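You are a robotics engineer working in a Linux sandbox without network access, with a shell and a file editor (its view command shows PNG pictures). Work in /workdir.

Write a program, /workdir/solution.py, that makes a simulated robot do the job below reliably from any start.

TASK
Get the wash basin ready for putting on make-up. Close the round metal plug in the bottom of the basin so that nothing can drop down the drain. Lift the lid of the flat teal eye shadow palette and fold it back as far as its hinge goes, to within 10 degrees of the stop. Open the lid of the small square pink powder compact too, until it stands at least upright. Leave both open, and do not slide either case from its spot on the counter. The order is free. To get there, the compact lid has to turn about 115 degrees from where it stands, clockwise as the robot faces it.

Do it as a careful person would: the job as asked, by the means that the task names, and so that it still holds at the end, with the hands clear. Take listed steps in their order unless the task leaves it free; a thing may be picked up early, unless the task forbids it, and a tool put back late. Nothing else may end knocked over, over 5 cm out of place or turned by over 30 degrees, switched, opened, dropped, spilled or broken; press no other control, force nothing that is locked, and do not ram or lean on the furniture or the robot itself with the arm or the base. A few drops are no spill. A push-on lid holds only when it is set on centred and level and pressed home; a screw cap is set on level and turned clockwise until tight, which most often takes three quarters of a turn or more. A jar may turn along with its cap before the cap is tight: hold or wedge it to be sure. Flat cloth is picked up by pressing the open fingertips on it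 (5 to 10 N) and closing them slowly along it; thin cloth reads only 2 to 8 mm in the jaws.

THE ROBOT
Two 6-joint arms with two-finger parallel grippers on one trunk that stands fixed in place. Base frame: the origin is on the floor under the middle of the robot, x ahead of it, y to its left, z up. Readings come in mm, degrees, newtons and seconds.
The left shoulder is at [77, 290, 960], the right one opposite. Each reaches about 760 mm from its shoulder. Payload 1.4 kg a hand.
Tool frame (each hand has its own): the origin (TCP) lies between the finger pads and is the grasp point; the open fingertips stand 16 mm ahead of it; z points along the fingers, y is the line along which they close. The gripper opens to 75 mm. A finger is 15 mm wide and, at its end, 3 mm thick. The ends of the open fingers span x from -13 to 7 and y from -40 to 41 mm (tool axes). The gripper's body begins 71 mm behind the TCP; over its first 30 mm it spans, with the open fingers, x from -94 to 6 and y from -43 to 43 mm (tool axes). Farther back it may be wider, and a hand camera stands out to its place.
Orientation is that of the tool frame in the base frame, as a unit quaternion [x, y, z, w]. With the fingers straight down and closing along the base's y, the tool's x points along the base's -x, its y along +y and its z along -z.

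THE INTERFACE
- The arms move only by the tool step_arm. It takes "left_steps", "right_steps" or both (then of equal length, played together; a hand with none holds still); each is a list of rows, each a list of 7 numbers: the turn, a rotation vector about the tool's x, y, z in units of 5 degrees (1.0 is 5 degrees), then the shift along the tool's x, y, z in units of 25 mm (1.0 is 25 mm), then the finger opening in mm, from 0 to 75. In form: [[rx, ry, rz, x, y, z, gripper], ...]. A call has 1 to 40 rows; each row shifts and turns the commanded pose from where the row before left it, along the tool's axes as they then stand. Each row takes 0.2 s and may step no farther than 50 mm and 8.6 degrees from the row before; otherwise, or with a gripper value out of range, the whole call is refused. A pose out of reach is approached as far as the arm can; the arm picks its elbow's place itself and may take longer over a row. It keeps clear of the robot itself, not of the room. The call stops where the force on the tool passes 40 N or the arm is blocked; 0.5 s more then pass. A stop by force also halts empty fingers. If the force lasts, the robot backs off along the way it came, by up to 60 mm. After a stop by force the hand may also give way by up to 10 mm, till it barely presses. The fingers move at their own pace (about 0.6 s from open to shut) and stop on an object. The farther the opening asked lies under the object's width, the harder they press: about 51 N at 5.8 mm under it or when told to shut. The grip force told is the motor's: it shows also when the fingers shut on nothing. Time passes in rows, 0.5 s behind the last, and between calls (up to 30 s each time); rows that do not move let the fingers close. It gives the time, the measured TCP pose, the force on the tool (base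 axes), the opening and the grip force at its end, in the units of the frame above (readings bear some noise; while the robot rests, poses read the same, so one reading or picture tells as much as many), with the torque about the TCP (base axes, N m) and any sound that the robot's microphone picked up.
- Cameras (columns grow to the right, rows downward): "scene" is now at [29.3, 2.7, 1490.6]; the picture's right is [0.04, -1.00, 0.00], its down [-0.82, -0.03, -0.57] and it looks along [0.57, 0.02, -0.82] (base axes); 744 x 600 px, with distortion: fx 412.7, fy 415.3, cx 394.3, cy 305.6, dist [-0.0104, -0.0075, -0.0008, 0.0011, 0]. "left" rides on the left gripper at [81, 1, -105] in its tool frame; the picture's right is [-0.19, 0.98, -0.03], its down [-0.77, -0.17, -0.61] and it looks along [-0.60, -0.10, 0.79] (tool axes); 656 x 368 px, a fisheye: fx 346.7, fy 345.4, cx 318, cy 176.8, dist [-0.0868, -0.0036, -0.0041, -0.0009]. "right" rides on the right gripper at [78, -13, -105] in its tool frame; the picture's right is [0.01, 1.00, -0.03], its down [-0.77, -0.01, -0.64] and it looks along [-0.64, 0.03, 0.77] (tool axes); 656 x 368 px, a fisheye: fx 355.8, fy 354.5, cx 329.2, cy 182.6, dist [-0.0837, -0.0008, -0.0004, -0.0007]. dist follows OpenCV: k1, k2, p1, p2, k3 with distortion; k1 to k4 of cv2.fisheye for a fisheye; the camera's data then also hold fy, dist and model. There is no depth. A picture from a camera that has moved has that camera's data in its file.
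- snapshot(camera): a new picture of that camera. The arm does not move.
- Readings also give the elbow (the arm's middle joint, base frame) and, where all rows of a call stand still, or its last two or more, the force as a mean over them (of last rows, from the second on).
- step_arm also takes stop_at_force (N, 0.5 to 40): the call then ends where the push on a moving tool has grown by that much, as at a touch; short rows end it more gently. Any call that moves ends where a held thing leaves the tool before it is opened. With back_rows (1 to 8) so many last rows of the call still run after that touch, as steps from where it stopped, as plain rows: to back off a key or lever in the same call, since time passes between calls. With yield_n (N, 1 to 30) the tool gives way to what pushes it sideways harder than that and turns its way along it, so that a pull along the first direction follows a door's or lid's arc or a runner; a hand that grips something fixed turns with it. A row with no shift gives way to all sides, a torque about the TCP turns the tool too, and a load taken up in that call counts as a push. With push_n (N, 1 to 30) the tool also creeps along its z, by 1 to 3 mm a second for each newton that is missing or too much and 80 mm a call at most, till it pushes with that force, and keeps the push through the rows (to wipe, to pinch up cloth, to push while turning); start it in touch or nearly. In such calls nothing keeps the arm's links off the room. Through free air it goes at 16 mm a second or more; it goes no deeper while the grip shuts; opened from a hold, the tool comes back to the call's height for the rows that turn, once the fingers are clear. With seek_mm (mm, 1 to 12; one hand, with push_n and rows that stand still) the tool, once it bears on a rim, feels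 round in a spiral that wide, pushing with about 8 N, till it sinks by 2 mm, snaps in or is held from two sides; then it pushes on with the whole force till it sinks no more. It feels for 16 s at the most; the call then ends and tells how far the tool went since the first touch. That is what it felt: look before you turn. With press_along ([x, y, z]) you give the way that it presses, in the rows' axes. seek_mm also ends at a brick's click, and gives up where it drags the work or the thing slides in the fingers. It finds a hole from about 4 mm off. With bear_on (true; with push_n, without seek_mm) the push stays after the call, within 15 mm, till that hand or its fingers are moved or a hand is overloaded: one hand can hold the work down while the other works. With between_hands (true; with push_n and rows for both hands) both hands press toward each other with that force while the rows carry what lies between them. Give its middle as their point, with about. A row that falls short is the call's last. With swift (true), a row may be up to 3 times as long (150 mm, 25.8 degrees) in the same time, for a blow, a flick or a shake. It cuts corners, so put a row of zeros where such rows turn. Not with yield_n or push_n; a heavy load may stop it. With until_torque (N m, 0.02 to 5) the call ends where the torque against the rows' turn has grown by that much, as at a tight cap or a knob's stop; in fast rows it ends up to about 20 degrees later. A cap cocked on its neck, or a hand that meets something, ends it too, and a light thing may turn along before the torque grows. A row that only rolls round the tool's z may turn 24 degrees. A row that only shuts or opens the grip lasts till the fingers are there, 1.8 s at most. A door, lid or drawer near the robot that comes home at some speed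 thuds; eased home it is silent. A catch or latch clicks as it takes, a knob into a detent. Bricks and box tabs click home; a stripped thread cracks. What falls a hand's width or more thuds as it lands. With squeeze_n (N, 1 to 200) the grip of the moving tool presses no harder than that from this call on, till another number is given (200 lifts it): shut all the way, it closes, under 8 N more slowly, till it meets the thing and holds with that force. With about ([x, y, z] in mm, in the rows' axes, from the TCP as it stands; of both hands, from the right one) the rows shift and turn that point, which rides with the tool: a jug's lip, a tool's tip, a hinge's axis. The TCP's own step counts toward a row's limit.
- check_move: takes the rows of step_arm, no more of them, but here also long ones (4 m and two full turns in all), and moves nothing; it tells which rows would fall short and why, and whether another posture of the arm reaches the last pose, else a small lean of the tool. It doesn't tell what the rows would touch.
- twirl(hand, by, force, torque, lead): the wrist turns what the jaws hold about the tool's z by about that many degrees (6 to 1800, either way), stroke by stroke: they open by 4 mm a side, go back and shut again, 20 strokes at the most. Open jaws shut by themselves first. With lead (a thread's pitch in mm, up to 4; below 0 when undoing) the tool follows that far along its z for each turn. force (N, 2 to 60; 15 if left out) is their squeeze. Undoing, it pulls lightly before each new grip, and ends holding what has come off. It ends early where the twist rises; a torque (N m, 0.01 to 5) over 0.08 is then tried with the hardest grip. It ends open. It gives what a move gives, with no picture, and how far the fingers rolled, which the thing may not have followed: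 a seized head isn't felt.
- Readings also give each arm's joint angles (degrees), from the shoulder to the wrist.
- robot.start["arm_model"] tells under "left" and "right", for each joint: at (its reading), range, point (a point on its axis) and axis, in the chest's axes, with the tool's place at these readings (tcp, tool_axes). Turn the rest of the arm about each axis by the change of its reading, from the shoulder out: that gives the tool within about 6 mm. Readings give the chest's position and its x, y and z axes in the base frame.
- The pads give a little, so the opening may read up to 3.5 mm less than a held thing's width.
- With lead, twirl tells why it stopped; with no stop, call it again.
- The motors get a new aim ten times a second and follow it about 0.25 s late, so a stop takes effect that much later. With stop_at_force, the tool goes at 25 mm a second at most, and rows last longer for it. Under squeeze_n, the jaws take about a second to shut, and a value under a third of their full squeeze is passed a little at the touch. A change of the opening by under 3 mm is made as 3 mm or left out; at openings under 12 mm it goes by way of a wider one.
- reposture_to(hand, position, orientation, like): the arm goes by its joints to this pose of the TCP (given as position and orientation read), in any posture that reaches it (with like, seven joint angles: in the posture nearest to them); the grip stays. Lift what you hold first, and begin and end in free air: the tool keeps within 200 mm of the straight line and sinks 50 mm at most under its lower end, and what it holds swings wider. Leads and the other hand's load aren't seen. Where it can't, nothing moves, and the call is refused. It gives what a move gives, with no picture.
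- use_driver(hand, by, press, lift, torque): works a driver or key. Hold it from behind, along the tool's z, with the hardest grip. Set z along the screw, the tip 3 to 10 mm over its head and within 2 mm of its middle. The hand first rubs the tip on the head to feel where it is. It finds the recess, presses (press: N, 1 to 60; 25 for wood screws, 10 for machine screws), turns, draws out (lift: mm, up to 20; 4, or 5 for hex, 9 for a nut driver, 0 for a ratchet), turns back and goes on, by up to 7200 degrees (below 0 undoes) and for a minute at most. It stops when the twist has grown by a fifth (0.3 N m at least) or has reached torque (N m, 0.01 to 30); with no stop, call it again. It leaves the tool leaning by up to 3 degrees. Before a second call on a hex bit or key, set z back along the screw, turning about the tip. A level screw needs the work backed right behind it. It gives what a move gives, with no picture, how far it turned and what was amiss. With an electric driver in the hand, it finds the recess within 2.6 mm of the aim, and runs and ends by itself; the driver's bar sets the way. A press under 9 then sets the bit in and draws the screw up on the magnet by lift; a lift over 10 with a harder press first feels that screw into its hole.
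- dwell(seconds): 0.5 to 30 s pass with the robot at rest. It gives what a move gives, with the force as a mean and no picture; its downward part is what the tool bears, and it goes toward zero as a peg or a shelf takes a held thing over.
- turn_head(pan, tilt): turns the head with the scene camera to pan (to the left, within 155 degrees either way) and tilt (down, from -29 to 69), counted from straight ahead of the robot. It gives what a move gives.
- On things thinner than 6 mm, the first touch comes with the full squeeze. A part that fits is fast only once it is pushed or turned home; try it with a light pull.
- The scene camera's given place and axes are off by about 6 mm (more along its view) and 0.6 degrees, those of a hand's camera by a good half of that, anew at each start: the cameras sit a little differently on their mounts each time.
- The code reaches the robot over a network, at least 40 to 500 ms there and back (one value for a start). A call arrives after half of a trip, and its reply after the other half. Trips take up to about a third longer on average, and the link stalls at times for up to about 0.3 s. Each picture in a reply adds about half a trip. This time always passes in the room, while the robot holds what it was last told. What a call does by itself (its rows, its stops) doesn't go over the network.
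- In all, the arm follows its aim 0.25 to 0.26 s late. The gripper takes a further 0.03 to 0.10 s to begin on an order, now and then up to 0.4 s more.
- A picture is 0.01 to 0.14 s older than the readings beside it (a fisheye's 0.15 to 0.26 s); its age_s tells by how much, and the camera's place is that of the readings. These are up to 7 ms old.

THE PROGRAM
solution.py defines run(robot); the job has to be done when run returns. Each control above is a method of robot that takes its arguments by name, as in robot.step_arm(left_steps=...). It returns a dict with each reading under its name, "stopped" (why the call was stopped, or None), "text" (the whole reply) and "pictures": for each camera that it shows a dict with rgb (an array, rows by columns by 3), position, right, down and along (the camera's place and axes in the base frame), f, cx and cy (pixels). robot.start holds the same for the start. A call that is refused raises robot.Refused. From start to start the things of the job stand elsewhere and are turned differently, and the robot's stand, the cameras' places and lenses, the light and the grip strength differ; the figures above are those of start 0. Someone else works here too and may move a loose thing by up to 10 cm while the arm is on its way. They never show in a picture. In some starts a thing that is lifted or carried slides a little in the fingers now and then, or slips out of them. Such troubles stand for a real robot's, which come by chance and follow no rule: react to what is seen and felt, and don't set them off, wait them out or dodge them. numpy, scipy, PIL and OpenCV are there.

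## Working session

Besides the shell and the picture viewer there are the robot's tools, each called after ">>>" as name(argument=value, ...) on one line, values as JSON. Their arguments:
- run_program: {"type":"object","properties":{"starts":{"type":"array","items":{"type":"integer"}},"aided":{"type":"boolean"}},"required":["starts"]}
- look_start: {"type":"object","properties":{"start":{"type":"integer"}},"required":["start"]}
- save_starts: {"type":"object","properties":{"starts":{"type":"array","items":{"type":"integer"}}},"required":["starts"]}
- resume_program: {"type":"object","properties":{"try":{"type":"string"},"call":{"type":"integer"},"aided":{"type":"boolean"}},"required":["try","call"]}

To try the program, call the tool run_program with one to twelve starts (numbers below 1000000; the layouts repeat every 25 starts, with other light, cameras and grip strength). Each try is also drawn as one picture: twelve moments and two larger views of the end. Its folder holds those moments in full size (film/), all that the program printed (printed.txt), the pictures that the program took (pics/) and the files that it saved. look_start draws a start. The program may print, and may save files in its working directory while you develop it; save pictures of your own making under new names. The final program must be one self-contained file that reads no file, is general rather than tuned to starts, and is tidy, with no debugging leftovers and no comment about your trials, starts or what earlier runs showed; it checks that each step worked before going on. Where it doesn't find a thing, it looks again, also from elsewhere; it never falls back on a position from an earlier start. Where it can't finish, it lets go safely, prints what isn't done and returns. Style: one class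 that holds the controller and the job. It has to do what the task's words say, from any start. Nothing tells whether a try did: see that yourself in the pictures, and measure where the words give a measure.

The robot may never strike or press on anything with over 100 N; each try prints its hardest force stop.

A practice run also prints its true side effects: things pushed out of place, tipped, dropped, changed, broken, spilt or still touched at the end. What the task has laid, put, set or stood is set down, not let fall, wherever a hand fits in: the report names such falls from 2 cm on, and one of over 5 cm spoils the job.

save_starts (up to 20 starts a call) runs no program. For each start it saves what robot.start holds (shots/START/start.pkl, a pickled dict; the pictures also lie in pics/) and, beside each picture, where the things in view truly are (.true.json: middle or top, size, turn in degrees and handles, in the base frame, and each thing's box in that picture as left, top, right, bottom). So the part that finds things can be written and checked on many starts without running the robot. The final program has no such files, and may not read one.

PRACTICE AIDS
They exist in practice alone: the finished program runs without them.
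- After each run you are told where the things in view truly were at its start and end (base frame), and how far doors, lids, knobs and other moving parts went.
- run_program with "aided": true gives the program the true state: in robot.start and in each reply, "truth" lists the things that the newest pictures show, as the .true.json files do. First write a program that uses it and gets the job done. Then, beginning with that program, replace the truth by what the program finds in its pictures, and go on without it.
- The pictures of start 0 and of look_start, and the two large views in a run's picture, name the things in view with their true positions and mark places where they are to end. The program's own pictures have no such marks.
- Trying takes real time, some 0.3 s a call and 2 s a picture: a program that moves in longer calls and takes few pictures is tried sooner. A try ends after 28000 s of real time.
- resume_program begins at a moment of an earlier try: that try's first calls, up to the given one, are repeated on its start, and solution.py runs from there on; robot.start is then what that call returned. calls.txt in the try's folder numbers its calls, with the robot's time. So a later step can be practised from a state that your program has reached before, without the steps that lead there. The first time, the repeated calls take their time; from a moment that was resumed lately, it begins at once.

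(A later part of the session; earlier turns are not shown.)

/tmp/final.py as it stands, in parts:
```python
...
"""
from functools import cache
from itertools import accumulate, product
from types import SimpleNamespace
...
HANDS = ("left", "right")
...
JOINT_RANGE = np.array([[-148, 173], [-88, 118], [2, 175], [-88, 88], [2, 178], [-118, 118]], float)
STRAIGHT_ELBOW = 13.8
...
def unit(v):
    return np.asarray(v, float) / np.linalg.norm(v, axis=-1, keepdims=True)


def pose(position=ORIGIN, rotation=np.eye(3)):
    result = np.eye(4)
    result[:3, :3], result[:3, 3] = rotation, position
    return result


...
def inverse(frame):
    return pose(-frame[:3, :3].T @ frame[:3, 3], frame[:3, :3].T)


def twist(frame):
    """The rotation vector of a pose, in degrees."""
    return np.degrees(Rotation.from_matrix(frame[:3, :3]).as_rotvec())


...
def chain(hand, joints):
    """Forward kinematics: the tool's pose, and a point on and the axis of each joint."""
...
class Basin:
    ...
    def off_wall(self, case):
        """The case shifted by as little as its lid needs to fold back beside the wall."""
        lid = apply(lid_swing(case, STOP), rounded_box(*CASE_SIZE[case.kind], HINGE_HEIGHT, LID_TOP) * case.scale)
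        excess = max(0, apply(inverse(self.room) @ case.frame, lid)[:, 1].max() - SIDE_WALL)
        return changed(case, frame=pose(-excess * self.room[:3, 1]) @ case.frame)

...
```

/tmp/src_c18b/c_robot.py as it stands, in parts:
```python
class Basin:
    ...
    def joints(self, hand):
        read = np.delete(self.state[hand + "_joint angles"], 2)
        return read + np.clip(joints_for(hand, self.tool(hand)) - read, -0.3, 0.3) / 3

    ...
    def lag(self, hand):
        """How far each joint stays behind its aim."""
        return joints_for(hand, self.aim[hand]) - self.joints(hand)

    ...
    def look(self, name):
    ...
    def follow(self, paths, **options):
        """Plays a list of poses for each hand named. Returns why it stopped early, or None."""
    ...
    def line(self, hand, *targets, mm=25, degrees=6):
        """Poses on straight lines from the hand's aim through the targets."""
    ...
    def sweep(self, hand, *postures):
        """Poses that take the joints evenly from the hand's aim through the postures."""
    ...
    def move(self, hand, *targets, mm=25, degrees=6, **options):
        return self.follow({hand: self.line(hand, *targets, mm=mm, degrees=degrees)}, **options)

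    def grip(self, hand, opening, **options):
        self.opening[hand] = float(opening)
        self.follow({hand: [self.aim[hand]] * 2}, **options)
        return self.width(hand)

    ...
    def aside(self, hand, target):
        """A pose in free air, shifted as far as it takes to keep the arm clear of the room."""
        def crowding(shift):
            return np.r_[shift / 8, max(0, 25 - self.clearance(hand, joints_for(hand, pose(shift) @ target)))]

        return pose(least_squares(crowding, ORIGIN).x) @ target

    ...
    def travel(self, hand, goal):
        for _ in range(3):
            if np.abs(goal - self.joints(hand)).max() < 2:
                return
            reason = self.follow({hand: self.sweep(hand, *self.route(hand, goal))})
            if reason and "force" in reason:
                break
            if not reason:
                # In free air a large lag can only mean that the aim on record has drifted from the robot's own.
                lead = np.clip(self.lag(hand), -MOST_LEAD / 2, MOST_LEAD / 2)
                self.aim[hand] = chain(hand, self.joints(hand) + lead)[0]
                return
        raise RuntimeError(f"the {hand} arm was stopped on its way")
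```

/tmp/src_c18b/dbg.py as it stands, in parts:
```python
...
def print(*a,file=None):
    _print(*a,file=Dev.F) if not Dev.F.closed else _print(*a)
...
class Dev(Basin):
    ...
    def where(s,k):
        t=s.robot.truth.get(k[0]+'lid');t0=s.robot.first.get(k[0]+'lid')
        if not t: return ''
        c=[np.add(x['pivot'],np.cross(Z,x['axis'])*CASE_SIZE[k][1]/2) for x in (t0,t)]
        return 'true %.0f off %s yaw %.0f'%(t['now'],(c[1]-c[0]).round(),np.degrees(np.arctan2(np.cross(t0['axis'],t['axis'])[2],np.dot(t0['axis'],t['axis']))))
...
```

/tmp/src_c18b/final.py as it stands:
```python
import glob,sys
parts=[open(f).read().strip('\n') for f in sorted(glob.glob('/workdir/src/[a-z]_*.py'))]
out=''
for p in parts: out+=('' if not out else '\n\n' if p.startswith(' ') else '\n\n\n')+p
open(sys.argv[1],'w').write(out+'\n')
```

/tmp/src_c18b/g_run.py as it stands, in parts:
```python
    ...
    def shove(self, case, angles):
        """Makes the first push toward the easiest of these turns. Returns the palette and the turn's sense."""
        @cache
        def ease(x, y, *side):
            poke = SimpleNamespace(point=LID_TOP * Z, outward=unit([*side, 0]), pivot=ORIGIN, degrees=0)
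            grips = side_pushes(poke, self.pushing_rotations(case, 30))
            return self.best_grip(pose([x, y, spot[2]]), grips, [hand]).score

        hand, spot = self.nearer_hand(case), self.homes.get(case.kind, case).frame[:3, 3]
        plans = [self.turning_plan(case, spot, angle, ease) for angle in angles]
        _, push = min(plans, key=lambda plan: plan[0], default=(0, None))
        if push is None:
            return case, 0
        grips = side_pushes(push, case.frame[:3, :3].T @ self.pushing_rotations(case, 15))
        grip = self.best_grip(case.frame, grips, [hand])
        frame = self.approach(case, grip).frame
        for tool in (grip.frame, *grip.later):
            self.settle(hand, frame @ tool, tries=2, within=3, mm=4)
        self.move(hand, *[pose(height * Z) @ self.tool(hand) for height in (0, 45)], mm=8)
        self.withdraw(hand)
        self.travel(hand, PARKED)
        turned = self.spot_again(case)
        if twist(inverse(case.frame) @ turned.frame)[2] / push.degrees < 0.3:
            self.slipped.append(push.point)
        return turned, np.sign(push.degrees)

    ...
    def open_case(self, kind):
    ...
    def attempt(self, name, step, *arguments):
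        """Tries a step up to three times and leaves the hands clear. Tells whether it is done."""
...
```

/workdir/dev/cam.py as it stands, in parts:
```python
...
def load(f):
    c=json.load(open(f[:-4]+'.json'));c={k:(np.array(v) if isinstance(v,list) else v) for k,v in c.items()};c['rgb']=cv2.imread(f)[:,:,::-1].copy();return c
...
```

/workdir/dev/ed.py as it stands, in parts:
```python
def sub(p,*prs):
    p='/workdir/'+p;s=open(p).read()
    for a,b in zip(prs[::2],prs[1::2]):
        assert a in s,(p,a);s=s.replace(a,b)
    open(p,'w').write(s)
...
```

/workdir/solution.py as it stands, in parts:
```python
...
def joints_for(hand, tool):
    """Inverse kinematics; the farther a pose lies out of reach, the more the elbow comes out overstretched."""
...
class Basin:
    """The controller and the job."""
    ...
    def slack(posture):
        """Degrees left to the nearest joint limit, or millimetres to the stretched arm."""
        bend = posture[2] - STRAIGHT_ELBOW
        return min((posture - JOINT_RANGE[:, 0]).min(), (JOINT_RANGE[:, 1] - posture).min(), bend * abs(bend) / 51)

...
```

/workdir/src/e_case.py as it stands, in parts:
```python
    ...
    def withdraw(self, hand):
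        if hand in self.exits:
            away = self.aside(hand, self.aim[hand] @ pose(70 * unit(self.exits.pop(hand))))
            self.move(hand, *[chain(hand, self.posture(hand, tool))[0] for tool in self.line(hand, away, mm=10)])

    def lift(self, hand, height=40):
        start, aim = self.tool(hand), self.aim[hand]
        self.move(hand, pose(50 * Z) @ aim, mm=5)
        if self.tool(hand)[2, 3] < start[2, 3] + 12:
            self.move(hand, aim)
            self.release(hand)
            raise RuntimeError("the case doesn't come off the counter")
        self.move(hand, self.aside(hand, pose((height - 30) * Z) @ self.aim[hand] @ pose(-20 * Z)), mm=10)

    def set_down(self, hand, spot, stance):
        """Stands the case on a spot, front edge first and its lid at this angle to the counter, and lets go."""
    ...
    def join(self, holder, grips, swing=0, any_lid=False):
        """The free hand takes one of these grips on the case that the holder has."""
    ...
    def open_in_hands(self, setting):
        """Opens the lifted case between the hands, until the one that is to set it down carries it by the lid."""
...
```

```bash
cd /workdir; sed -n 55,98p runs/119_start336/track.txt | cut -c1-170; python - <<'E'
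import pickle,numpy as np,sys
np.set_printoptions(precision=1,suppress=True,linewidth=200)
sys.path.insert(0,'/workdir')
import solution as S
L=pickle.load(open('runs/119_start336/log.pkl','rb'))
print(L['marks'].keys())
for e in L['log']:
    if 184<=e['n']<=233 and e['h']=='left':
        print(e['n'],e['t'],e['q'],S.joints_for('left',e['aim']),e['tool'][:3,3],e['stop'], '%.1f'%S.Basin.slack(e['q']))
E
```

```text
AT [0. 0.] 0.0 true -0 off [0. 0. 0.] yaw 0
  PLAN 44 cost 36 [-19.  34.] to [-10. -22.] 15.0
AT [0. 0.] 0.0 true -0 off [0. 0. 0.] yaw 0
  PLAN -49 cost 24 [50. 34.] to [-11. -18.] -25.0
143 l sup 0.75 k0.968 L0 [-48.1 -29.6 105.2] y [-4 42 38] 74.7 -0.0
145 l sup 0.93 k0.968 L0 [-23.   -6.3  88.3] y [-3 44 37] 0.0 -0.0
148 l sup 1.00 k0.968 L0 [25.6 22.1 57.3] y [-3 44 37] 0.0 -0.0
152 l sup 1.00 k0.968 L0 [57.4 45.8 30.2] y [-3 44 37] 0.0 -0.0
TAKE palette left [52.9 -0.1  8.9] [-13.9   6.9 -98.8] score -7.0
164 l sup 1.00 k0.971 L0 [ 79.4 -18.2  75.8] y [ 0 56 13] 75.0 -0.0
167 l sup 0.99 k0.971 L0 [73.1 -8.1 63. ] y [ 0 56 11] 75.0 -0.0
170 l sup 1.00 k0.971 L0 [60.9 -7.5 44.9] y [ 0 56 11] 75.0 -0.0
173 l sup 1.00 k0.971 L0 [53.2 -2.3 36. ] y [ 0 56 11] 75.0 -0.0
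175 l sup 0.97 k0.971 L0 [52.7 -3.7 18.3] y [ 0 56 11] 75.0 -0.0
179 l sup 0.96 k0.971 L0 [53.7  2.7 18.5] y [ 1 56 13] 75.0 -0.0
182 l sup 0.98 k0.971 L0 [53.8  0.3  9. ] y [ 3 57  6] 75.0 -0.0
185 l sup 0.96 k0.971 L0 [53.7  0.9  8.9] y [ 0 57  5] 75.0 -0.0
188 l sup 0.93 k0.970 L0 [53.2  0.4  8.2] y [ 0 57  5] 67.2 -0.0
189 TEXT left hand out of reach, approached as far as the arm can: row 6 (row 6: joint 4 at its end (1 is at the shoulder); short by 5.0 mm and 0.0 degrees)
190 TEXT left hand out of reach, approached as far as the arm can: row 2 (row 2: joint 4 at its end (1 is at the shoulder); short by 10.0 mm and 0.0 degrees)
MARK up190 190 435.1
SETTING (0, 0, -1) 119 25
192 l sup 0.91 k0.970 L0 [54.3  0.1  9.5] y [ 0 57  5] 67.2 -0.0
195 l sup 0.99 k0.970 L0 [53.7  0.2  9.1] y [ 0 57  5] 67.2 -0.0
TAKE palette right [-18.   -0.    5.1] [-55.9   1.   82.9] score 25.0
197 r sup 0.98 k0.970 L0 [ -0.9 -17.4 -71.9] y [ 0 57 -8] 75.0 -0.0
199 r sup 0.98 k0.970 L0 [ -5.4  -9.3 -47.7] y [  0  56 -11] 75.0 -0.0
201 r sup 0.98 k0.970 L0 [-13.7  -4.1 -33.4] y [  0  56 -11] 75.0 -0.0
203 r sup 0.99 k0.970 L0 [-17.5  -1.9 -20.5] y [  0  56 -11] 75.0 -0.0
205 r sup 0.86 k0.970 L0 [-16.9  -3.5  -2.1] y [ -1  56 -11] 75.0 -0.0
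208 r sup 0.85 k0.970 L0 [-16.9   1.4  -0.9] y [  0  56 -11] 75.0 -0.0
212 r sup 0.73 k0.970 L0 [-17.2   3.7   5.4] y [-1 57  0] 75.0 -0.0
216 r sup 0.72 k0.970 L0 [-17.2   3.6   6.4] y [ 1 57  0] 75.0 -0.0
219 r sup 0.69 k0.970 L0 [-17.9   1.1   4.7] y [ 1 57  0] 75.0 -0.0
222 r sup 0.66 k0.970 L0 [-18.    0.1   4.9] y [ 1 57 -1] 66.9 -0.0
224 TEXT stopped in row 7 (left hand): the arm was blocked; the commanded pose is now the measured one
225 r sup 0.68 k0.970 L0 [-17.9   0.1   4.6] y [ 1 57  0] 66.9 -0.0
226 TEXT left hand out of reach, approached as far as the arm can: row 2 (row 2: joint 3, 4 at its end (1 is at the shoulder); short by 6.0 mm and 6.0 degrees)
227 TEXT left hand out of reach, approached as far as the arm can: row 5 (row 5: joint 3 at its end (1 is at the shoulder); short by 4.0 mm and 3.0 degrees)
228 TEXT left hand out of reach, approached as far as the arm can: row 3 (row 3: joint 3 at its end (1 is at the shoulder); short by 5.0 mm and 4.0 degrees)
Trying again, as the left arm was stopped on its way.
230 r sup 0.68 k0.970 L0 [-17.9   0.1   4.7] y [ 1 57 -1] 66.9 -0.0
231 TEXT left hand out of reach, approached as far as the arm can: row 3 (row 3: joint 3 at its end (1 is at the shoulder); short by 6.0 mm and 4.0 degrees)
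232 TEXT left hand out of reach, approached as far as the arm can: row 3 (row 3: joint 3 at its end (1 is at the shoulder); short by 10.0 mm and 6.0 degrees)
dict_keys(['plug', 'compact', 'up59', 'down123', 'palette', 'up190'])
184 426.3 [-42.2  71.5  26.   80.   93.1 101.9] [-42.3  69.3  29.4  78.3  93.1 102.3] [483.8 638.2 830.1] None 2.9
186 429.1 [-42.2  71.5  25.9  80.1  93.  102.2] [-42.3  69.3  29.4  78.3  93.1 102.3] [483.7 638.3 830.4] None 2.9
187 430.7 [-42.2  71.5  25.8  80.4  93.  102.1] [-42.3  69.3  29.4  78.3  93.1 102.3] [482.6 637.4 830.1] None 2.8
189 433.6 [-42.2  73.   16.5  87.3  93.1 102.2] [-42.2  75.8  10.7  90.2  93.1 102.2] [482.9 637.8 858.3] out of reach 0.1
190 435.1 [-42.2  72.4  15.3  88.6  93.1 102.1] [-42.2  72.4  15.4  88.5  93.  102.1] [482.1 636.7 868.1] out of reach -0.6
194 456.4 [19.5 44.5  2.6 89.  40.4 79.6] [19.3  9.7 68.5 52.9 41.2 87.5] [ 424.5    7.  1246. ] None -2.5
223 504.8 [19.5 44.5  2.5 88.9 40.4 79.6] [19.3 33.8 23.4 77.7 41.2 80.6] [ 424.4    6.9 1246.2] None -2.5
224 507.7 [15.  38.4  2.9 89.  40.1 81.7] [15.  27.9 24.4 78.2 40.1 81.7] [ 415.    44.  1289.5] stopped in row 7 (left hand): the arm was blocked; the commanded pose is now the measured one -2.3
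226 512.2 [14.8 37.4  1.9 88.  41.9 76.2] [14.9 26.1 25.  76.3 41.9 76.1] [ 412.1   49.  1295.9] out of reach -2.8
227 514.2 [14.2 30.7  3.5 80.5 49.1 56.8] [14.2 20.5 24.6 69.7 49.1 56.8] [ 406.9   71.  1327.4] out of reach -2.1
228 515.9 [13.5 28.1  1.5 77.  53.2 45. ] [13.5 16.1 26.2 64.4 53.1 44.9] [ 405.3   88.6 1351.1] out of reach -3.0
229 517.2 [13.6 28.1  1.5 77.  53.2 45. ] [13.5 16.1 26.2 64.4 53.1 44.9] [ 405.3   88.5 1351.1] None -3.0
231 521.9 [13.4 22.9  3.6 71.3 58.2 32.1] [13.4 12.7 24.6 60.6 58.3 32. ] [ 400.1  108.6 1383.7] out of reach -2.0
232 523.6 [13.  21.7  1.4 69.6 60.6 25. ] [13.   9.5 26.5 56.7 60.7 25.1] [ 395.5  122.2 1403.8] out of reach -3.0
233 525.0 [12.6 19.3  3.5 66.5 62.5 18.5] [12.6  9.2 24.3 56.  62.5 18.4] [ 394.6  133.6 1418.4] out of reach -2.1
```

```bash
cd /workdir; cp -r src /tmp/src_c19a; for f in dev/j*.py; do echo "== $f"; head -8 $f | cut -c1-150; done | head -90; cat dev/ed.py
```

```text
== dev/j1.py
def job(b):
    b.park(*HANDS);b.look('scene');b.room=b.true_room();T=b.robot.truth
    for n in('plid','clid','basin stopper'):
        c=np.array(T[n]['centre'],float);h=min(HANDS,key=lambda h:abs(np.linalg.norm((c-shoulder(h))[:2])-430))
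        t0=time.time();V=b.viewpoints(h,c,280 if n[0]=='b' else 230);print(n,h,len(V),V[:1],time.time()-t0)
        if V: b.follow({h:b.sweep(h,V[0])});b.look(h);b.park(h)
== dev/j10.py
def job(b):
    k=b.args[0].kind
    b.attempt(k,b.open_case,k)
== dev/j11.py
class Enough(BaseException): pass
_follow=Dev.follow
def follow(s,*a,**k):
    if s.robot.n>750: raise Enough()
    return _follow(s,*a,**k)
Dev.follow=follow
_posture=Dev.posture
def posture(s,h,target,*a):
== dev/j12.py
def job(b):
    setting,spot,grip=b.args
    upper,hand=setting.hand,grip.hand
    full=grip.way
    Dev.press_on=lambda *a:None
    real=Dev.settle;count=[0]
    class Stop(Exception):pass
    def track(s,h,case,*a,_t=Dev.track,**k):
== dev/j13.py
def job(b):
    setting,spot=b.args[:2]
    def go():
        b.open_in_hands(setting); b.set_down(setting.hand,spot,setting.lid); b.open_case("palette")
    b.attempt("palette",go)
    b.look("scene");print(b.where("palette"))
    b.attempt("putting the shut palette straight", b.swivel_back, "palette")
    b.look("scene");print(b.where("palette"))
== dev/j2.py
KIND='compact'
def job(b):
  st=globals().get('FROM','')
  if not st:
    b.survey();b.close_plug()
    case=b.inspect(KIND);g=b.best_grip(case.frame,b.lifting_grips(case));h=b.h=g.hand;print(apply(g.frame,TIP),g.frame[:3,2]*100,g.score)
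    s=b.s=b.best_grip(case.frame,b.setting_grips(case),[h]);print(s.place,s.score);b.scene=case
    b.travel(h,b.sighting(h,joints_for(h,case.frame@s.frame),case.frame[:3,3]));b.home=b.track(h,case,(15,4));b.eye=changed(b.seen,rgb=None)
== dev/j3.py
def job(b):
    h='left';T=pose([480,300,930.],axes(-Z,-X));print(joints_for(h,T));out=[]
    b.state.update(b.robot.reposture_to(hand=h,position=T[:3,3].tolist(),orientation=[0,1,0,0]))
    for ax,sg,u in((3,-1,.25),(5,-1,.25),(1,2,.1)):
        d=0
        for n in (22,-41,33,-14):
            for i in range(abs(n)):
                r=[0.]*6+[75];r[ax]=.01*sg*np.sign(n);d+=u*np.sign(n)
== dev/j4.py
def job(b):
  global V
  h='left'
  for q0 in ([-33,52,47,54,82,-40],[15,5,115,20,60,20]):
    b.follow({h:b.sweep(h,np.array(q0,float))});T=b.tool(h)
    for V in ((.7,.6,0,0),(.7,.6,1,0),(.7,.6,0,1),(.7,.6,1,1)):
        rg=np.random.default_rng(0);E=[]
        for i in range(14):
== dev/j5.py
_fp=fit_plug
def fit_plug(*a):
    f=_fp(*a);print('plug',f.centre,f.height,round(f.clearness,2));return f
def job(b):
    b.survey();b.close_plug()
== dev/j6.py
def job(b):
    b.work()
== dev/j7.py

def job(b):
    b.aim['left']=np.array([[-0.5940013009247508, 0.650628661297191, 0.4731223938880178, 419.0203881140644], [0.5111808027313971, 0.7593910392486418, 
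    print(b.robot.start['text'])
    b.look('scene')
    for i in range(2):
        b.opening['left']=0;b.follow({'left':[b.aim['left']]*5});print(b.state['left_position'],b.state['left_contact_force'],b.state['left_torque'],b
== dev/j8.py
def job(b):
    b.survey()
    b.attempt("palette", b.open_case, "palette")
== dev/j9.py
def job(b):
    b.survey()
    case=b.swivel(b.inspect('palette'))
def sub(p,*prs):
    p='/workdir/'+p;s=open(p).read()
    for a,b in zip(prs[::2],prs[1::2]):
        assert a in s,(p,a);s=s.replace(a,b)
    open(p,'w').write(s)
def cut(p,a,b,new):
    p='/workdir/'+p;s=open(p).read();i=s.index(a);j=s.index(b,i+1) if b else len(s);open(p,'w').write(s[:i]+new+s[j:])
```

```bash
cd /workdir; python - <<'E'
exec(open('dev/ed.py').read())
sub('src/c_robot.py',
'''    def grip(self, hand, opening, **options):
''','''    def glide(self, hand, *targets, mm=10):
        """Moves the fingertips on straight lines, with the tool tilted where the arm's reach calls for it."""
        self.move(hand, *[chain(hand, self.posture(hand, tool))[0] for tool in self.line(hand, *targets, mm=mm)])

    def bend_elbow(self, hand):
        """Bends a stretched arm by its joints; on a path of poses its elbow could give way to the wrong side."""
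        posture = joints_for(hand, self.tool(hand)) + [0, -14, 24, -10, 0, 0]
        posture = np.clip(posture, *(JOINT_RANGE + [6, -6]).T)
        tool = chain(hand, posture)[0]
        self.state.update(self.robot.reposture_to(hand=hand, position=tool[:3, 3].tolist(),
                                                  orientation=Rotation.from_matrix(tool[:3, :3]).as_quat().tolist(),
                                                  like=np.insert(posture, 2, 0).tolist()))
        self.aim[hand] = tool

    def grip(self, hand, opening, **options):
''',
'''        for _ in range(3):
            if np.abs(goal - self.joints(hand)).max() < 2:
                return
''','''        for _ in range(3):
            if self.joints(hand)[2] < STRAIGHT_ELBOW + 5:
                self.bend_elbow(hand)
            if np.abs(goal - self.joints(hand)).max() < 2:
                return
''')
sub('src/e_case.py',
'''            away = self.aside(hand, self.aim[hand] @ pose(70 * unit(self.exits.pop(hand))))
            self.move(hand, *[chain(hand, self.posture(hand, tool))[0] for tool in self.line(hand, away, mm=10)])
''','''            self.glide(hand, self.aside(hand, self.aim[hand] @ pose(70 * unit(self.exits.pop(hand)))))
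''',
'''        self.move(hand, pose(50 * Z) @ aim, mm=5)
''','''        self.glide(hand, pose(50 * Z) @ aim, mm=5)
''',
'''        self.move(hand, self.aside(hand, pose((height - 30) * Z) @ self.aim[hand] @ pose(-20 * Z)), mm=10)
''','''        self.glide(hand, self.aside(hand, pose((height - 30) * Z) @ self.aim[hand] @ pose(-20 * Z)))
''')
sub('src/g_run.py',
'''        self.move(hand, *[pose(height * Z) @ self.tool(hand) for height in (0, 45)], mm=8)
''','''        self.glide(hand, *[pose(height * Z) @ self.tool(hand) for height in (0, 45)], mm=8)
''')
E
cat > dev/j14.py <<'E'
_bend=Dev.bend_elbow
def bend(s,h):
    q,p=s.joints(h),s.tool(h)[:3,3];_bend(s,h);print('BEND',h,q,p,'->',s.joints(h),s.tool(h)[:3,3],'lag',s.lag(h))
Dev.bend_elbow=bend
def job(b):
    setting=b.args[0]
    b.aim={h:b.tool(h) for h in HANDS} if FLIP is None else b.aim
    if FLIP:
        b.follow({'left':b.sweep('left',np.array([19.3,9.7,68.5,52.9,41.2,87.5]))});print('FLIPPED',b.joints('left'))
    def go():
        b.open_in_hands(setting); b.set_down(setting.hand,b.off_wall(b.homes['palette']).frame,setting.lid); b.open_case("palette")
    b.attempt("palette",go)
    b.look("scene");print(b.where("palette"))
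FLIP=False
E
src/mk j14 119_start336 up190
```

```text
/workdir/runs/119_start336 call ['190']
undefined: set() unused: {'time', 'FROM'}
```

>>> resume_program(try="119_start336", call=190, aided=true)

```text
start 336: the program ran to its end; ended at 665 s after 109 calls; force stops 0; side effects: none; picture: runs/120_start336/film.png
truly, at the start (base frame, mm): basin stopper middle [495.0, 409.0, 706.0], slid to 14.0 (shut 0.0, open 14.0); compact lid middle [454.0, 684.0, 819.0], turned to -0.0 degrees (shut 0.0, open 115.0); compact lid middle [473.0, 177.0, 818.0], turned to -0.0 degrees (shut 0.0, open 115.0); powder compact middle [473.0, 176.0, 809.0], turned 108.0 degrees; tip-out tray middle [291.0, 438.0, 670.0], turned to -0.0 degrees (shut 0.0, open 40.0); soap pump middle [631.0, 218.0, 978.0], slid to -0.0 (shut 0.0, open 12.0); cold basin tap middle [652.0, 334.0, 852.0], turned to 0.0 degrees (shut 0.0, open 120.0); hot basin tap middle [646.0, 444.0, 852.0], turned to 0.0 degrees (shut 0.0, open 120.0); small rubber duck middle [663.0, 265.0, 1064.0], turned -117.0 degrees; drain lift rod middle [666.0, 390.0, 875.0], slid to -0.0 (shut 0.0, open 20.0); soap bottle middle [632.0, 211.0, 880.0], turned -118.0 degrees; eye shadow palette middle [454.0, 684.0, 810.0], turned 161.0 degrees; fan switch middle [260.0, 728.0, 1199.0], turned to -0.0 degrees (shut 0.0, open 50.0); bathroom light switch middle [208.0, 725.0, 1208.0], turned to 50.0 degrees (shut 0.0, open 50.0); bath soap box middle [677.0, 198.0, 1060.0], turned -87.0 degrees; toothbrush middle [692.0, 302.0, 1135.0], turned 3.0 degrees
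truly, at the end (base frame, mm): basin stopper middle [495.0, 409.0, 692.0], slid to 0.0 (shut 0.0, open 14.0); compact lid middle [427.0, 636.0, 847.0], turned to 115.0 degrees (shut 0.0, open 115.0); compact lid middle [438.0, 166.0, 836.0], turned to 115.0 degrees (shut 0.0, open 115.0); toothbrush middle [692.0, 302.0, 1135.0], turned 3.0 degrees; mouthwash bottle middle [684.0, 329.0, 1585.0], turned -87.0 degrees; tube cap middle [681.0, 404.0, 1534.0], turned -89.0 degrees; small rubber duck middle [663.0, 265.0, 1064.0], turned -117.0 degrees; bath soap box middle [677.0, 198.0, 1060.0], turned -87.0 degrees
truly, parts that move: basin stopper slides from 0 (shut) to 14 (open) mm: 14 at the start, -0 to 14 on the way, 0 at the end; compact lid turns from 0 (shut) to 115 (open) degrees: -0 at the start, -0 to -0 on the way, -0 at the end; compact lid turns from 0 (shut) to 115 (open) degrees: -0 at the start, -0 to -0 on the way, 0 at the end; tip-out tray turns from 0 (shut) to 40 (open) degrees: -0 at the start, -0 to -0 on the way, -0 at the end; soap pump slides from 0 (shut) to 12 (open) mm: -0 at the start, -0 to -0 on the way, -0 at the end; cold basin tap turns from 0 (shut) to 120 (open) degrees: 0 at the start, 0 to 0 on the way, 0 at the end; hot basin tap turns from 0 (shut) to 120 (open) degrees: 0 at the start, 0 to 0 on the way, 0 at the end; drain lift rod slides from 0 (shut) to 20 (open) mm: -0 at the start, -0 to 20 on the way, 20 at the end
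```

```bash
cd /workdir; d=$(ls -td runs/* | head -1); echo $d; grep -v " sup " $d/track.txt | cut -c1-220 | head -40
```

```text
runs/120_start336
MARK up0 0 435.1
SETTING (0, 0, -1) 119 25
BEND left [-42.2  72.4  15.2  88.6  93.1 102.2] [481.9 636.6 868. ] -> [-42.2  58.8  40.8  77.7  93.1 102.2] [466.8 622.4 873.4] lag [-0.  -1.5  0.8 -0.3 -0.  -0.1]
TAKE palette right [-18.   -0.    5.1] [-55.9   1.   82.9] score 25.0
TAKE palette left [22.  -0.1 12.4] [-29.2   3.3 -95.6] score 35.0
TAKE palette left [  0.  -14.9  51.3] [  0.  -50.  -86.6] score 24.0
PINCH l faces exp 7.1 got 5.8 out 0.0
MARK down94 94 629.1
DOWN palette 119
MARK palette 104 653.4
SEEN palette lid 110 [-10.  -1.] -1.0 true 115 off [  1.  15. -38.] yaw 17
true 115 off [  1.  15. -38.] yaw 17
```

```bash
cd /workdir; sed -i 's/^FLIP=False/FLIP=True/' dev/j14.py; src/mk j14 119_start336 up190
```

```text
/workdir/runs/119_start336 call ['190']
undefined: set() unused: {'FROM', 'time'}
```

>>> resume_program(try="119_start336", call=190, aided=true)

```text
start 336: the program ran to its end; ended at 670 s after 113 calls; force stops 0; side effects: none; picture: runs/121_start336/film.png
truly, at the start (base frame, mm): basin stopper middle [495.0, 409.0, 706.0], slid to 14.0 (shut 0.0, open 14.0); compact lid middle [454.0, 684.0, 819.0], turned to -0.0 degrees (shut 0.0, open 115.0); compact lid middle [473.0, 177.0, 818.0], turned to -0.0 degrees (shut 0.0, open 115.0); powder compact middle [473.0, 176.0, 809.0], turned 108.0 degrees; tip-out tray middle [291.0, 438.0, 670.0], turned to -0.0 degrees (shut 0.0, open 40.0); soap pump middle [631.0, 218.0, 978.0], slid to -0.0 (shut 0.0, open 12.0); cold basin tap middle [652.0, 334.0, 852.0], turned to 0.0 degrees (shut 0.0, open 120.0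); hot basin tap middle [646.0, 444.0, 852.0], turned to 0.0 degrees (shut 0.0, open 120.0); small rubber duck middle [663.0, 265.0, 1064.0], turned -117.0 degrees; drain lift rod middle [666.0, 390.0, 875.0], slid to -0.0 (shut 0.0, open 20.0); soap bottle middle [632.0, 211.0, 880.0], turned -118.0 degrees; eye shadow palette middle [454.0, 684.0, 810.0], turned 161.0 degrees; fan switch middle [260.0, 728.0, 1199.0], turned to -0.0 degrees (shut 0.0, open 50.0); bathroom light switch middle [208.0, 725.0, 1208.0], turned to 50.0 degrees (shut 0.0, open 50.0); bath soap box middle [677.0, 198.0, 1060.0], turned -87.0 degrees; toothbrush middle [692.0, 302.0, 1135.0], turned 3.0 degrees
truly, at the end (base frame, mm): basin stopper middle [495.0, 409.0, 692.0], slid to 0.0 (shut 0.0, open 14.0); compact lid middle [426.0, 636.0, 847.0], turned to 115.0 degrees (shut 0.0, open 115.0); compact lid middle [438.0, 166.0, 836.0], turned to 115.0 degrees (shut 0.0, open 115.0); toothbrush middle [692.0, 302.0, 1135.0], turned 3.0 degrees; mouthwash bottle middle [684.0, 329.0, 1585.0], turned -87.0 degrees; tube cap middle [681.0, 404.0, 1534.0], turned -89.0 degrees; small rubber duck middle [663.0, 265.0, 1064.0], turned -117.0 degrees; bath soap box middle [677.0, 198.0, 1060.0], turned -87.0 degrees
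truly, parts that move: basin stopper slides from 0 (shut) to 14 (open) mm: 14 at the start, 0 to 14 on the way, 0 at the end; compact lid turns from 0 (shut) to 115 (open) degrees: -0 at the start, -0 to -0 on the way, -0 at the end; compact lid turns from 0 (shut) to 115 (open) degrees: -0 at the start, -0 to -0 on the way, -0 at the end; tip-out tray turns from 0 (shut) to 40 (open) degrees: -0 at the start, -0 to -0 on the way, -0 at the end; soap pump slides from 0 (shut) to 12 (open) mm: -0 at the start, -0 to -0 on the way, -0 at the end; cold basin tap turns from 0 (shut) to 120 (open) degrees: 0 at the start, 0 to 0 on the way, 0 at the end; hot basin tap turns from 0 (shut) to 120 (open) degrees: 0 at the start, 0 to 0 on the way, 0 at the end; drain lift rod slides from 0 (shut) to 20 (open) mm: -0 at the start, -0 to 20 on the way, 20 at the end
```

```bash
cd /workdir; d=$(ls -td runs/* | head -1); echo $d; grep -v " sup " $d/track.txt | cut -c1-220 | head -40
```

```text
runs/121_start336
FLIPPED [19.1 10.5 68.6 53.6 42.  87.9]
MARK up1 1 441.2
SETTING (0, 0, -1) 119 25
TAKE palette right [-18.   -0.    5.1] [-55.9   1.   82.9] score 33.0
TAKE palette left [22.  -0.1 12.4] [-29.2   3.3 -95.6] score 35.0
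TAKE palette left [  0.  -14.9  51.3] [  0.  -50.  -86.6] score 21.0
PINCH l faces exp 7.1 got 5.8 out 0.0
MARK down99 99 636.3
DOWN palette 119
MARK palette 108 658.4
SEEN palette lid 117 [-11.   3.] 6.0 true 115 off [ -1.  14. -38.] yaw 17
true 115 off [ -1.  14. -38.] yaw 17
```

```bash
cd /workdir; sed -i 's/^FLIP=True/FLIP=None/' dev/j14.py; src/mk j14 119_start336 up190
```

```text
/workdir/runs/119_start336 call ['190']
undefined: set() unused: {'time', 'FROM'}
```

>>> resume_program(try="119_start336", call=194, aided=true)

```text
start 336: the program ran to its end; ended at 705 s after 118 calls; force stops 0; side effects: none; picture: runs/122_start336/film.png
truly, at the start (base frame, mm): basin stopper middle [495.0, 409.0, 706.0], slid to 14.0 (shut 0.0, open 14.0); compact lid middle [454.0, 684.0, 819.0], turned to -0.0 degrees (shut 0.0, open 115.0); compact lid middle [473.0, 177.0, 818.0], turned to -0.0 degrees (shut 0.0, open 115.0); powder compact middle [473.0, 176.0, 809.0], turned 108.0 degrees; tip-out tray middle [291.0, 438.0, 670.0], turned to -0.0 degrees (shut 0.0, open 40.0); soap pump middle [631.0, 218.0, 978.0], slid to -0.0 (shut 0.0, open 12.0); cold basin tap middle [652.0, 334.0, 852.0], turned to 0.0 degrees (shut 0.0, open 120.0); hot basin tap middle [646.0, 444.0, 852.0], turned to 0.0 degrees (shut 0.0, open 120.0); small rubber duck middle [663.0, 265.0, 1064.0], turned -117.0 degrees; drain lift rod middle [666.0, 390.0, 875.0], slid to -0.0 (shut 0.0, open 20.0); soap bottle middle [632.0, 211.0, 880.0], turned -118.0 degrees; eye shadow palette middle [454.0, 684.0, 810.0], turned 161.0 degrees; fan switch middle [260.0, 728.0, 1199.0], turned to -0.0 degrees (shut 0.0, open 50.0); bathroom light switch middle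 [208.0, 725.0, 1208.0], turned to 50.0 degrees (shut 0.0, open 50.0); bath soap box middle [677.0, 198.0, 1060.0], turned -87.0 degrees; toothbrush middle [692.0, 302.0, 1135.0], turned 3.0 degrees
truly, at the end (base frame, mm): basin stopper middle [495.0, 409.0, 692.0], slid to 0.0 (shut 0.0, open 14.0); compact lid middle [427.0, 636.0, 847.0], turned to 115.0 degrees (shut 0.0, open 115.0); compact lid middle [438.0, 166.0, 836.0], turned to 115.0 degrees (shut 0.0, open 115.0); toothbrush middle [692.0, 302.0, 1135.0], turned 3.0 degrees; mouthwash bottle middle [684.0, 329.0, 1585.0], turned -87.0 degrees; tube cap middle [681.0, 404.0, 1534.0], turned -89.0 degrees; small rubber duck middle [663.0, 265.0, 1064.0], turned -117.0 degrees; bath soap box middle [677.0, 198.0, 1060.0], turned -87.0 degrees
truly, parts that move: basin stopper slides from 0 (shut) to 14 (open) mm: 14 at the start, 0 to 14 on the way, 0 at the end; compact lid turns from 0 (shut) to 115 (open) degrees: -0 at the start, -0 to -0 on the way, -0 at the end; compact lid turns from 0 (shut) to 115 (open) degrees: -0 at the start, -0 to -0 on the way, -0 at the end; tip-out tray turns from 0 (shut) to 40 (open) degrees: -0 at the start, -0 to -0 on the way, -0 at the end; soap pump slides from 0 (shut) to 12 (open) mm: -0 at the start, -0 to -0 on the way, -0 at the end; cold basin tap turns from 0 (shut) to 120 (open) degrees: 0 at the start, 0 to 0 on the way, 0 at the end; hot basin tap turns from 0 (shut) to 120 (open) degrees: 0 at the start, 0 to 0 on the way, 0 at the end; drain lift rod slides from 0 (shut) to 20 (open) mm: -0 at the start, -0 to 20 on the way, 20 at the end
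```

```bash
cd /workdir; d=$(ls -td runs/* | head -1); echo $d; grep -v " sup " $d/track.txt | cut -c1-220 | head -40
```

```text
runs/122_start336
MARK up0 0 456.4
SETTING (0, 0, -1) 119 25
BEND left [19.5 44.5  2.6 89.  40.4 79.6] [ 424.     6.9 1246. ] -> [19.5 44.5  2.6 89.  40.4 79.6] [ 424.     6.9 1246. ] lag [  0.  -25.1  46.7 -21.6   0.    0. ]
4 TEXT stopped in row 17 (left hand): the arm was blocked; the commanded pose is now the measured one
BEND left [11.3 46.1  3.1 88.8 34.8 84.3] [ 461.7   54.7 1246.6] -> [11.4 22.1 48.3 68.6 35.  84.1] [ 434.2   59.8 1239.3] lag [-0.1 -0.8  0.9 -1.2 -0.2  0.2]
TAKE palette right [-18.   -0.    5.1] [-55.9   1.   82.9] score 28.0
TAKE palette left [22.  -0.1 12.4] [-29.2   3.3 -95.6] score 34.0
TAKE palette left [  0.  -14.9  51.3] [  0.  -50.  -86.6] score 16.0
PINCH l faces exp 7.1 got 5.8 out 0.0
MARK down103 103 666.3
DOWN palette 119
MARK palette 113 693.4
SEEN palette lid 117 [-9.  3.] 5.0 true 115 off [ -17.  686. -377.] yaw 138
true 115 off [ -17.  686. -377.] yaw 138
```

```bash
cd /workdir; d=runs/122_start336; grep -n -E "^ *(19[3-9]|20[0-3]|[1-8]) " $d/calls.txt | cut -c1-330 | tail -14; head -12 $d/track.txt | cut -c1-200
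```

```text
6:6 7.6 s snapshot
7:7 9.5 s step_arm
8:8 10.1 s snapshot
193:193 453.5 s step_arm
194:194 456.4 s step_arm
195:195 457.7 s step_arm
196:196 458.3 s snapshot
197:197 466.8 s reposture_to
198:198 471.7 s step_arm
199:199 473.4 s reposture_to
200:200 476.8 s step_arm
201:201 477.4 s snapshot
202:202 481.7 s step_arm
203:203 482.2 s snapshot
MARK up0 0 456.4
SETTING (0, 0, -1) 119 25
2 l sup 0.99 k0.970 L0 [53.7  0.1  9.1] y [ 0 57  5] 67.2 -0.0
BEND left [19.5 44.5  2.6 89.  40.4 79.6] [ 424.     6.9 1246. ] -> [19.5 44.5  2.6 89.  40.4 79.6] [ 424.     6.9 1246. ] lag [  0.  -25.1  46.7 -21.6   0.    0. ]
4 TEXT stopped in row 17 (left hand): the arm was blocked; the commanded pose is now the measured one
BEND left [11.3 46.1  3.1 88.8 34.8 84.3] [ 461.7   54.7 1246.6] -> [11.4 22.1 48.3 68.6 35.  84.1] [ 434.2   59.8 1239.3] lag [-0.1 -0.8  0.9 -1.2 -0.2  0.2]
7 l sup 0.99 k0.970 L0 [53.6  0.3  8.6] y [ 0 57  5] 67.2 -0.0
TAKE palette right [-18.   -0.    5.1] [-55.9   1.   82.9] score 28.0
9 r sup 0.97 k0.970 L0 [  0.7 -10.1 -68.5] y [ 1 57 -9] 75.0 -0.0
12 r sup 0.97 k0.970 L0 [ -7.6  -9.8 -50.1] y [  0  56 -10] 75.0 -0.0
14 r sup 0.97 k0.970 L0 [-12.8  -5.1 -33.3] y [  0  56 -11] 75.0 -0.0
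18 r sup 1.00 k0.970 L0 [-17.9  -2.3 -20.8] y [  0  56 -11] 75.0 -0.0
```

```bash
cd /workdir; cat > dev/j15.py <<'E'
def job(b):
    print(b.robot.start['text']);print(b.robot.start['stopped'])
    b.aim={h:b.tool(h) for h in HANDS}
    for i in range(3):
        if b.joints('left')[2]>19: break
        b.bend_elbow('left');print('-----',b.state['stopped']);print('\n'.join(l for l in b.state['text'].split('\n') if not l.startswith(('right','chest','head'))))
E
src/mk j15 119_start336 up190
```

```text
/workdir/runs/119_start336 call ['190']
undefined: set() unused: {'FROM', 'time'}
```

>>> resume_program(try="119_start336", call=194, aided=true)

```text
start 336: the program ran to its end; ended at 460 s after 3 calls; force stops 0; side effects: palette tipped; palette was pushed out of place; palette is still touched; palette/lid is still touched; picture: runs/123_start336/film.png
truly, at the start (base frame, mm): basin stopper middle [495.0, 409.0, 706.0], slid to 14.0 (shut 0.0, open 14.0); compact lid middle [454.0, 684.0, 819.0], turned to -0.0 degrees (shut 0.0, open 115.0); compact lid middle [473.0, 177.0, 818.0], turned to -0.0 degrees (shut 0.0, open 115.0); powder compact middle [473.0, 176.0, 809.0], turned 108.0 degrees; tip-out tray middle [291.0, 438.0, 670.0], turned to -0.0 degrees (shut 0.0, open 40.0); soap pump middle [631.0, 218.0, 978.0], slid to -0.0 (shut 0.0, open 12.0); cold basin tap middle [652.0, 334.0, 852.0], turned to 0.0 degrees (shut 0.0, open 120.0); hot basin tap middle [646.0, 444.0, 852.0], turned to 0.0 degrees (shut 0.0, open 120.0); small rubber duck middle [663.0, 265.0, 1064.0], turned -117.0 degrees; drain lift rod middle [666.0, 390.0, 875.0], slid to -0.0 (shut 0.0, open 20.0); soap bottle middle [632.0, 211.0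, 880.0], turned -118.0 degrees; eye shadow palette middle [454.0, 684.0, 810.0], turned 161.0 degrees; fan switch middle [260.0, 728.0, 1199.0], turned to -0.0 degrees (shut 0.0, open 50.0); bathroom light switch middle [208.0, 725.0, 1208.0], turned to 50.0 degrees (shut 0.0, open 50.0); bath soap box middle [677.0, 198.0, 1060.0], turned -87.0 degrees; toothbrush middle [692.0, 302.0, 1135.0], turned 3.0 degrees
truly, at the end (base frame, mm): basin stopper middle [495.0, 409.0, 692.0], slid to 0.0 (shut 0.0, open 14.0); compact lid middle [468.0, 17.0, 1221.0], turned to -0.0 degrees (shut 0.0, open 115.0); compact lid middle [438.0, 166.0, 836.0], turned to 115.0 degrees (shut 0.0, open 115.0); eye shadow palette middle [469.0, 9.0, 1216.0], turned 23.0 degrees; bath soap box middle [677.0, 198.0, 1060.0], turned -87.0 degrees; small rubber duck middle [663.0, 265.0, 1064.0], turned -117.0 degrees; soap pump middle [631.0, 218.0, 978.0], slid to -0.0 (shut 0.0, open 12.0)
truly, parts that move: basin stopper slides from 0 (shut) to 14 (open) mm: 14 at the start, 0 to 14 on the way, 0 at the end; compact lid turns from 0 (shut) to 115 (open) degrees: -0 at the start, -0 to -0 on the way, -0 at the end; compact lid turns from 0 (shut) to 115 (open) degrees: -0 at the start, -0 to -0 on the way, -0 at the end; tip-out tray turns from 0 (shut) to 40 (open) degrees: -0 at the start, -0 to -0 on the way, -0 at the end; soap pump slides from 0 (shut) to 12 (open) mm: -0 at the start, -0 to -0 on the way, -0 at the end; cold basin tap turns from 0 (shut) to 120 (open) degrees: 0 at the start, 0 to 0 on the way, 0 at the end; hot basin tap turns from 0 (shut) to 120 (open) degrees: 0 at the start, 0 to 0 on the way, 0 at the end; drain lift rod slides from 0 (shut) to 20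 (open) mm: -0 at the start, -0 to 20 on the way, 20 at the end
```

```bash
cd /workdir; d=$(ls -td runs/* | head -1); echo $d; cat $d/track.txt | cut -c1-260 | head -70
```

```text
runs/123_start336
time_s: 456.4
left_position: [424.1, 6.9, 1246.0]
left_orientation: [-0.286, 0.807, -0.51, -0.076]
left_contact_force: [5.7, 1.0, 7.3]
left_torque: [0.02, -0.06, -0.02]
left_gripper_width: 67.2
left_finger_force: 57.5
left_joint angles: [19.5, 44.6, 0.0, 2.5, 89.1, 40.4, 79.6]
left_elbow: [254.0, 231.2, 1147.9]
right_position: [355.1, -176.0, 1355.2]
right_orientation: [-0.201, 0.58, 0.19, 0.766]
right_contact_force: [0.0, 0.9, -1.8]
right_torque: [0.02, -0.04, 0.04]
right_gripper_width: 75.0
right_finger_force: 0.0
right_joint angles: [12.8, -31.8, 0.0, 98.2, 8.5, 70.5, 0.0]
right_elbow: [-56.2, -325.9, 1184.0]
left joints allow a turn about the tool's z of: [210.0, -30.0]
chest position: [0.1, 0.0, 960.0]
chest axes: [[1.0, 0.0, 0.0], [0.0, 1.0, 0.0], [0.0, 0.0, 1.0]]
head pan, tilt: [24.4, 41.2]
None
----- None
time_s: 457.8
left_position: [424.0, 6.9, 1246.0]
left_orientation: [-0.286, 0.807, -0.51, -0.076]
left_contact_force: [5.8, 0.4, 6.0]
left_torque: [0.0, -0.07, -0.04]
left_gripper_width: 67.2
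left_finger_force: 58.3
left_joint angles: [19.5, 44.6, 0.0, 2.5, 89.1, 40.4, 79.6]
left_elbow: [254.0, 231.2, 1147.9]
----- None
time_s: 459.0
left_position: [424.0, 6.9, 1246.0]
left_orientation: [-0.286, 0.807, -0.51, -0.076]
left_contact_force: [6.1, -0.2, 6.5]
left_torque: [-0.03, -0.06, -0.01]
left_gripper_width: 67.2
left_finger_force: 57.8
left_joint angles: [19.5, 44.6, 0.0, 2.5, 89.1, 40.4, 79.6]
left_elbow: [254.0, 231.2, 1147.9]
----- None
time_s: 460.2
left_position: [424.0, 6.9, 1246.0]
left_orientation: [-0.286, 0.807, -0.51, -0.076]
left_contact_force: [5.1, 1.1, 7.1]
left_torque: [0.01, -0.02, -0.01]
left_gripper_width: 67.2
left_finger_force: 58.0
left_joint angles: [19.5, 44.6, 0.0, 2.5, 89.1, 40.4, 79.6]
left_elbow: [254.0, 231.2, 1147.9]
```

```bash
cd /workdir; python - <<'E'
exec(open('dev/ed.py').read())
sub('src/c_robot.py',
'''        tool = chain(hand, posture)[0]
        self.state.update(self.robot.reposture_to(hand=hand, position=tool[:3, 3].tolist(),
                                                  orientation=Rotation.from_matrix(tool[:3, :3]).as_quat().tolist(),
                                                  like=np.insert(posture, 2, 0).tolist()))
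        self.aim[hand] = tool
''','''        tool = chain(hand, posture)[0]
        place = dict(position=tool[:3, 3].tolist(), orientation=Rotation.from_matrix(tool[:3, :3]).as_quat().tolist())
        with suppress(self.robot.Refused):
            self.state.update(self.robot.reposture_to(hand=hand, like=np.insert(posture, 2, 0).tolist(), **place))
            self.aim[hand] = tool
''')
sub('src/a_head.py','from functools import cache\n','from contextlib import suppress\nfrom functools import cache\n')
E
cat >> dev/j11.py <<'E'
_bend=Dev.bend_elbow
def bend(s,h):
    q,p=s.joints(h),s.tool(h)[:3,3];_bend(s,h);print('BEND',h,q,p,'->',s.joints(h),s.tool(h)[:3,3],'lag',s.lag(h))
Dev.bend_elbow=bend
_lift=Dev.lift
def lift(s,h,*a):
    q,T=s.joints(h),s.tool(h);_lift(s,h,*a);print('LIFT',h,q,'->',s.joints(h),(s.tool(h)-T)[:3,3],twist(inverse(T)@s.tool(h)))
Dev.lift=lift
E
src/mk j11; awk 'length>120' /tmp/final.py
```

```text
undefined: set() unused: {'time'}
```

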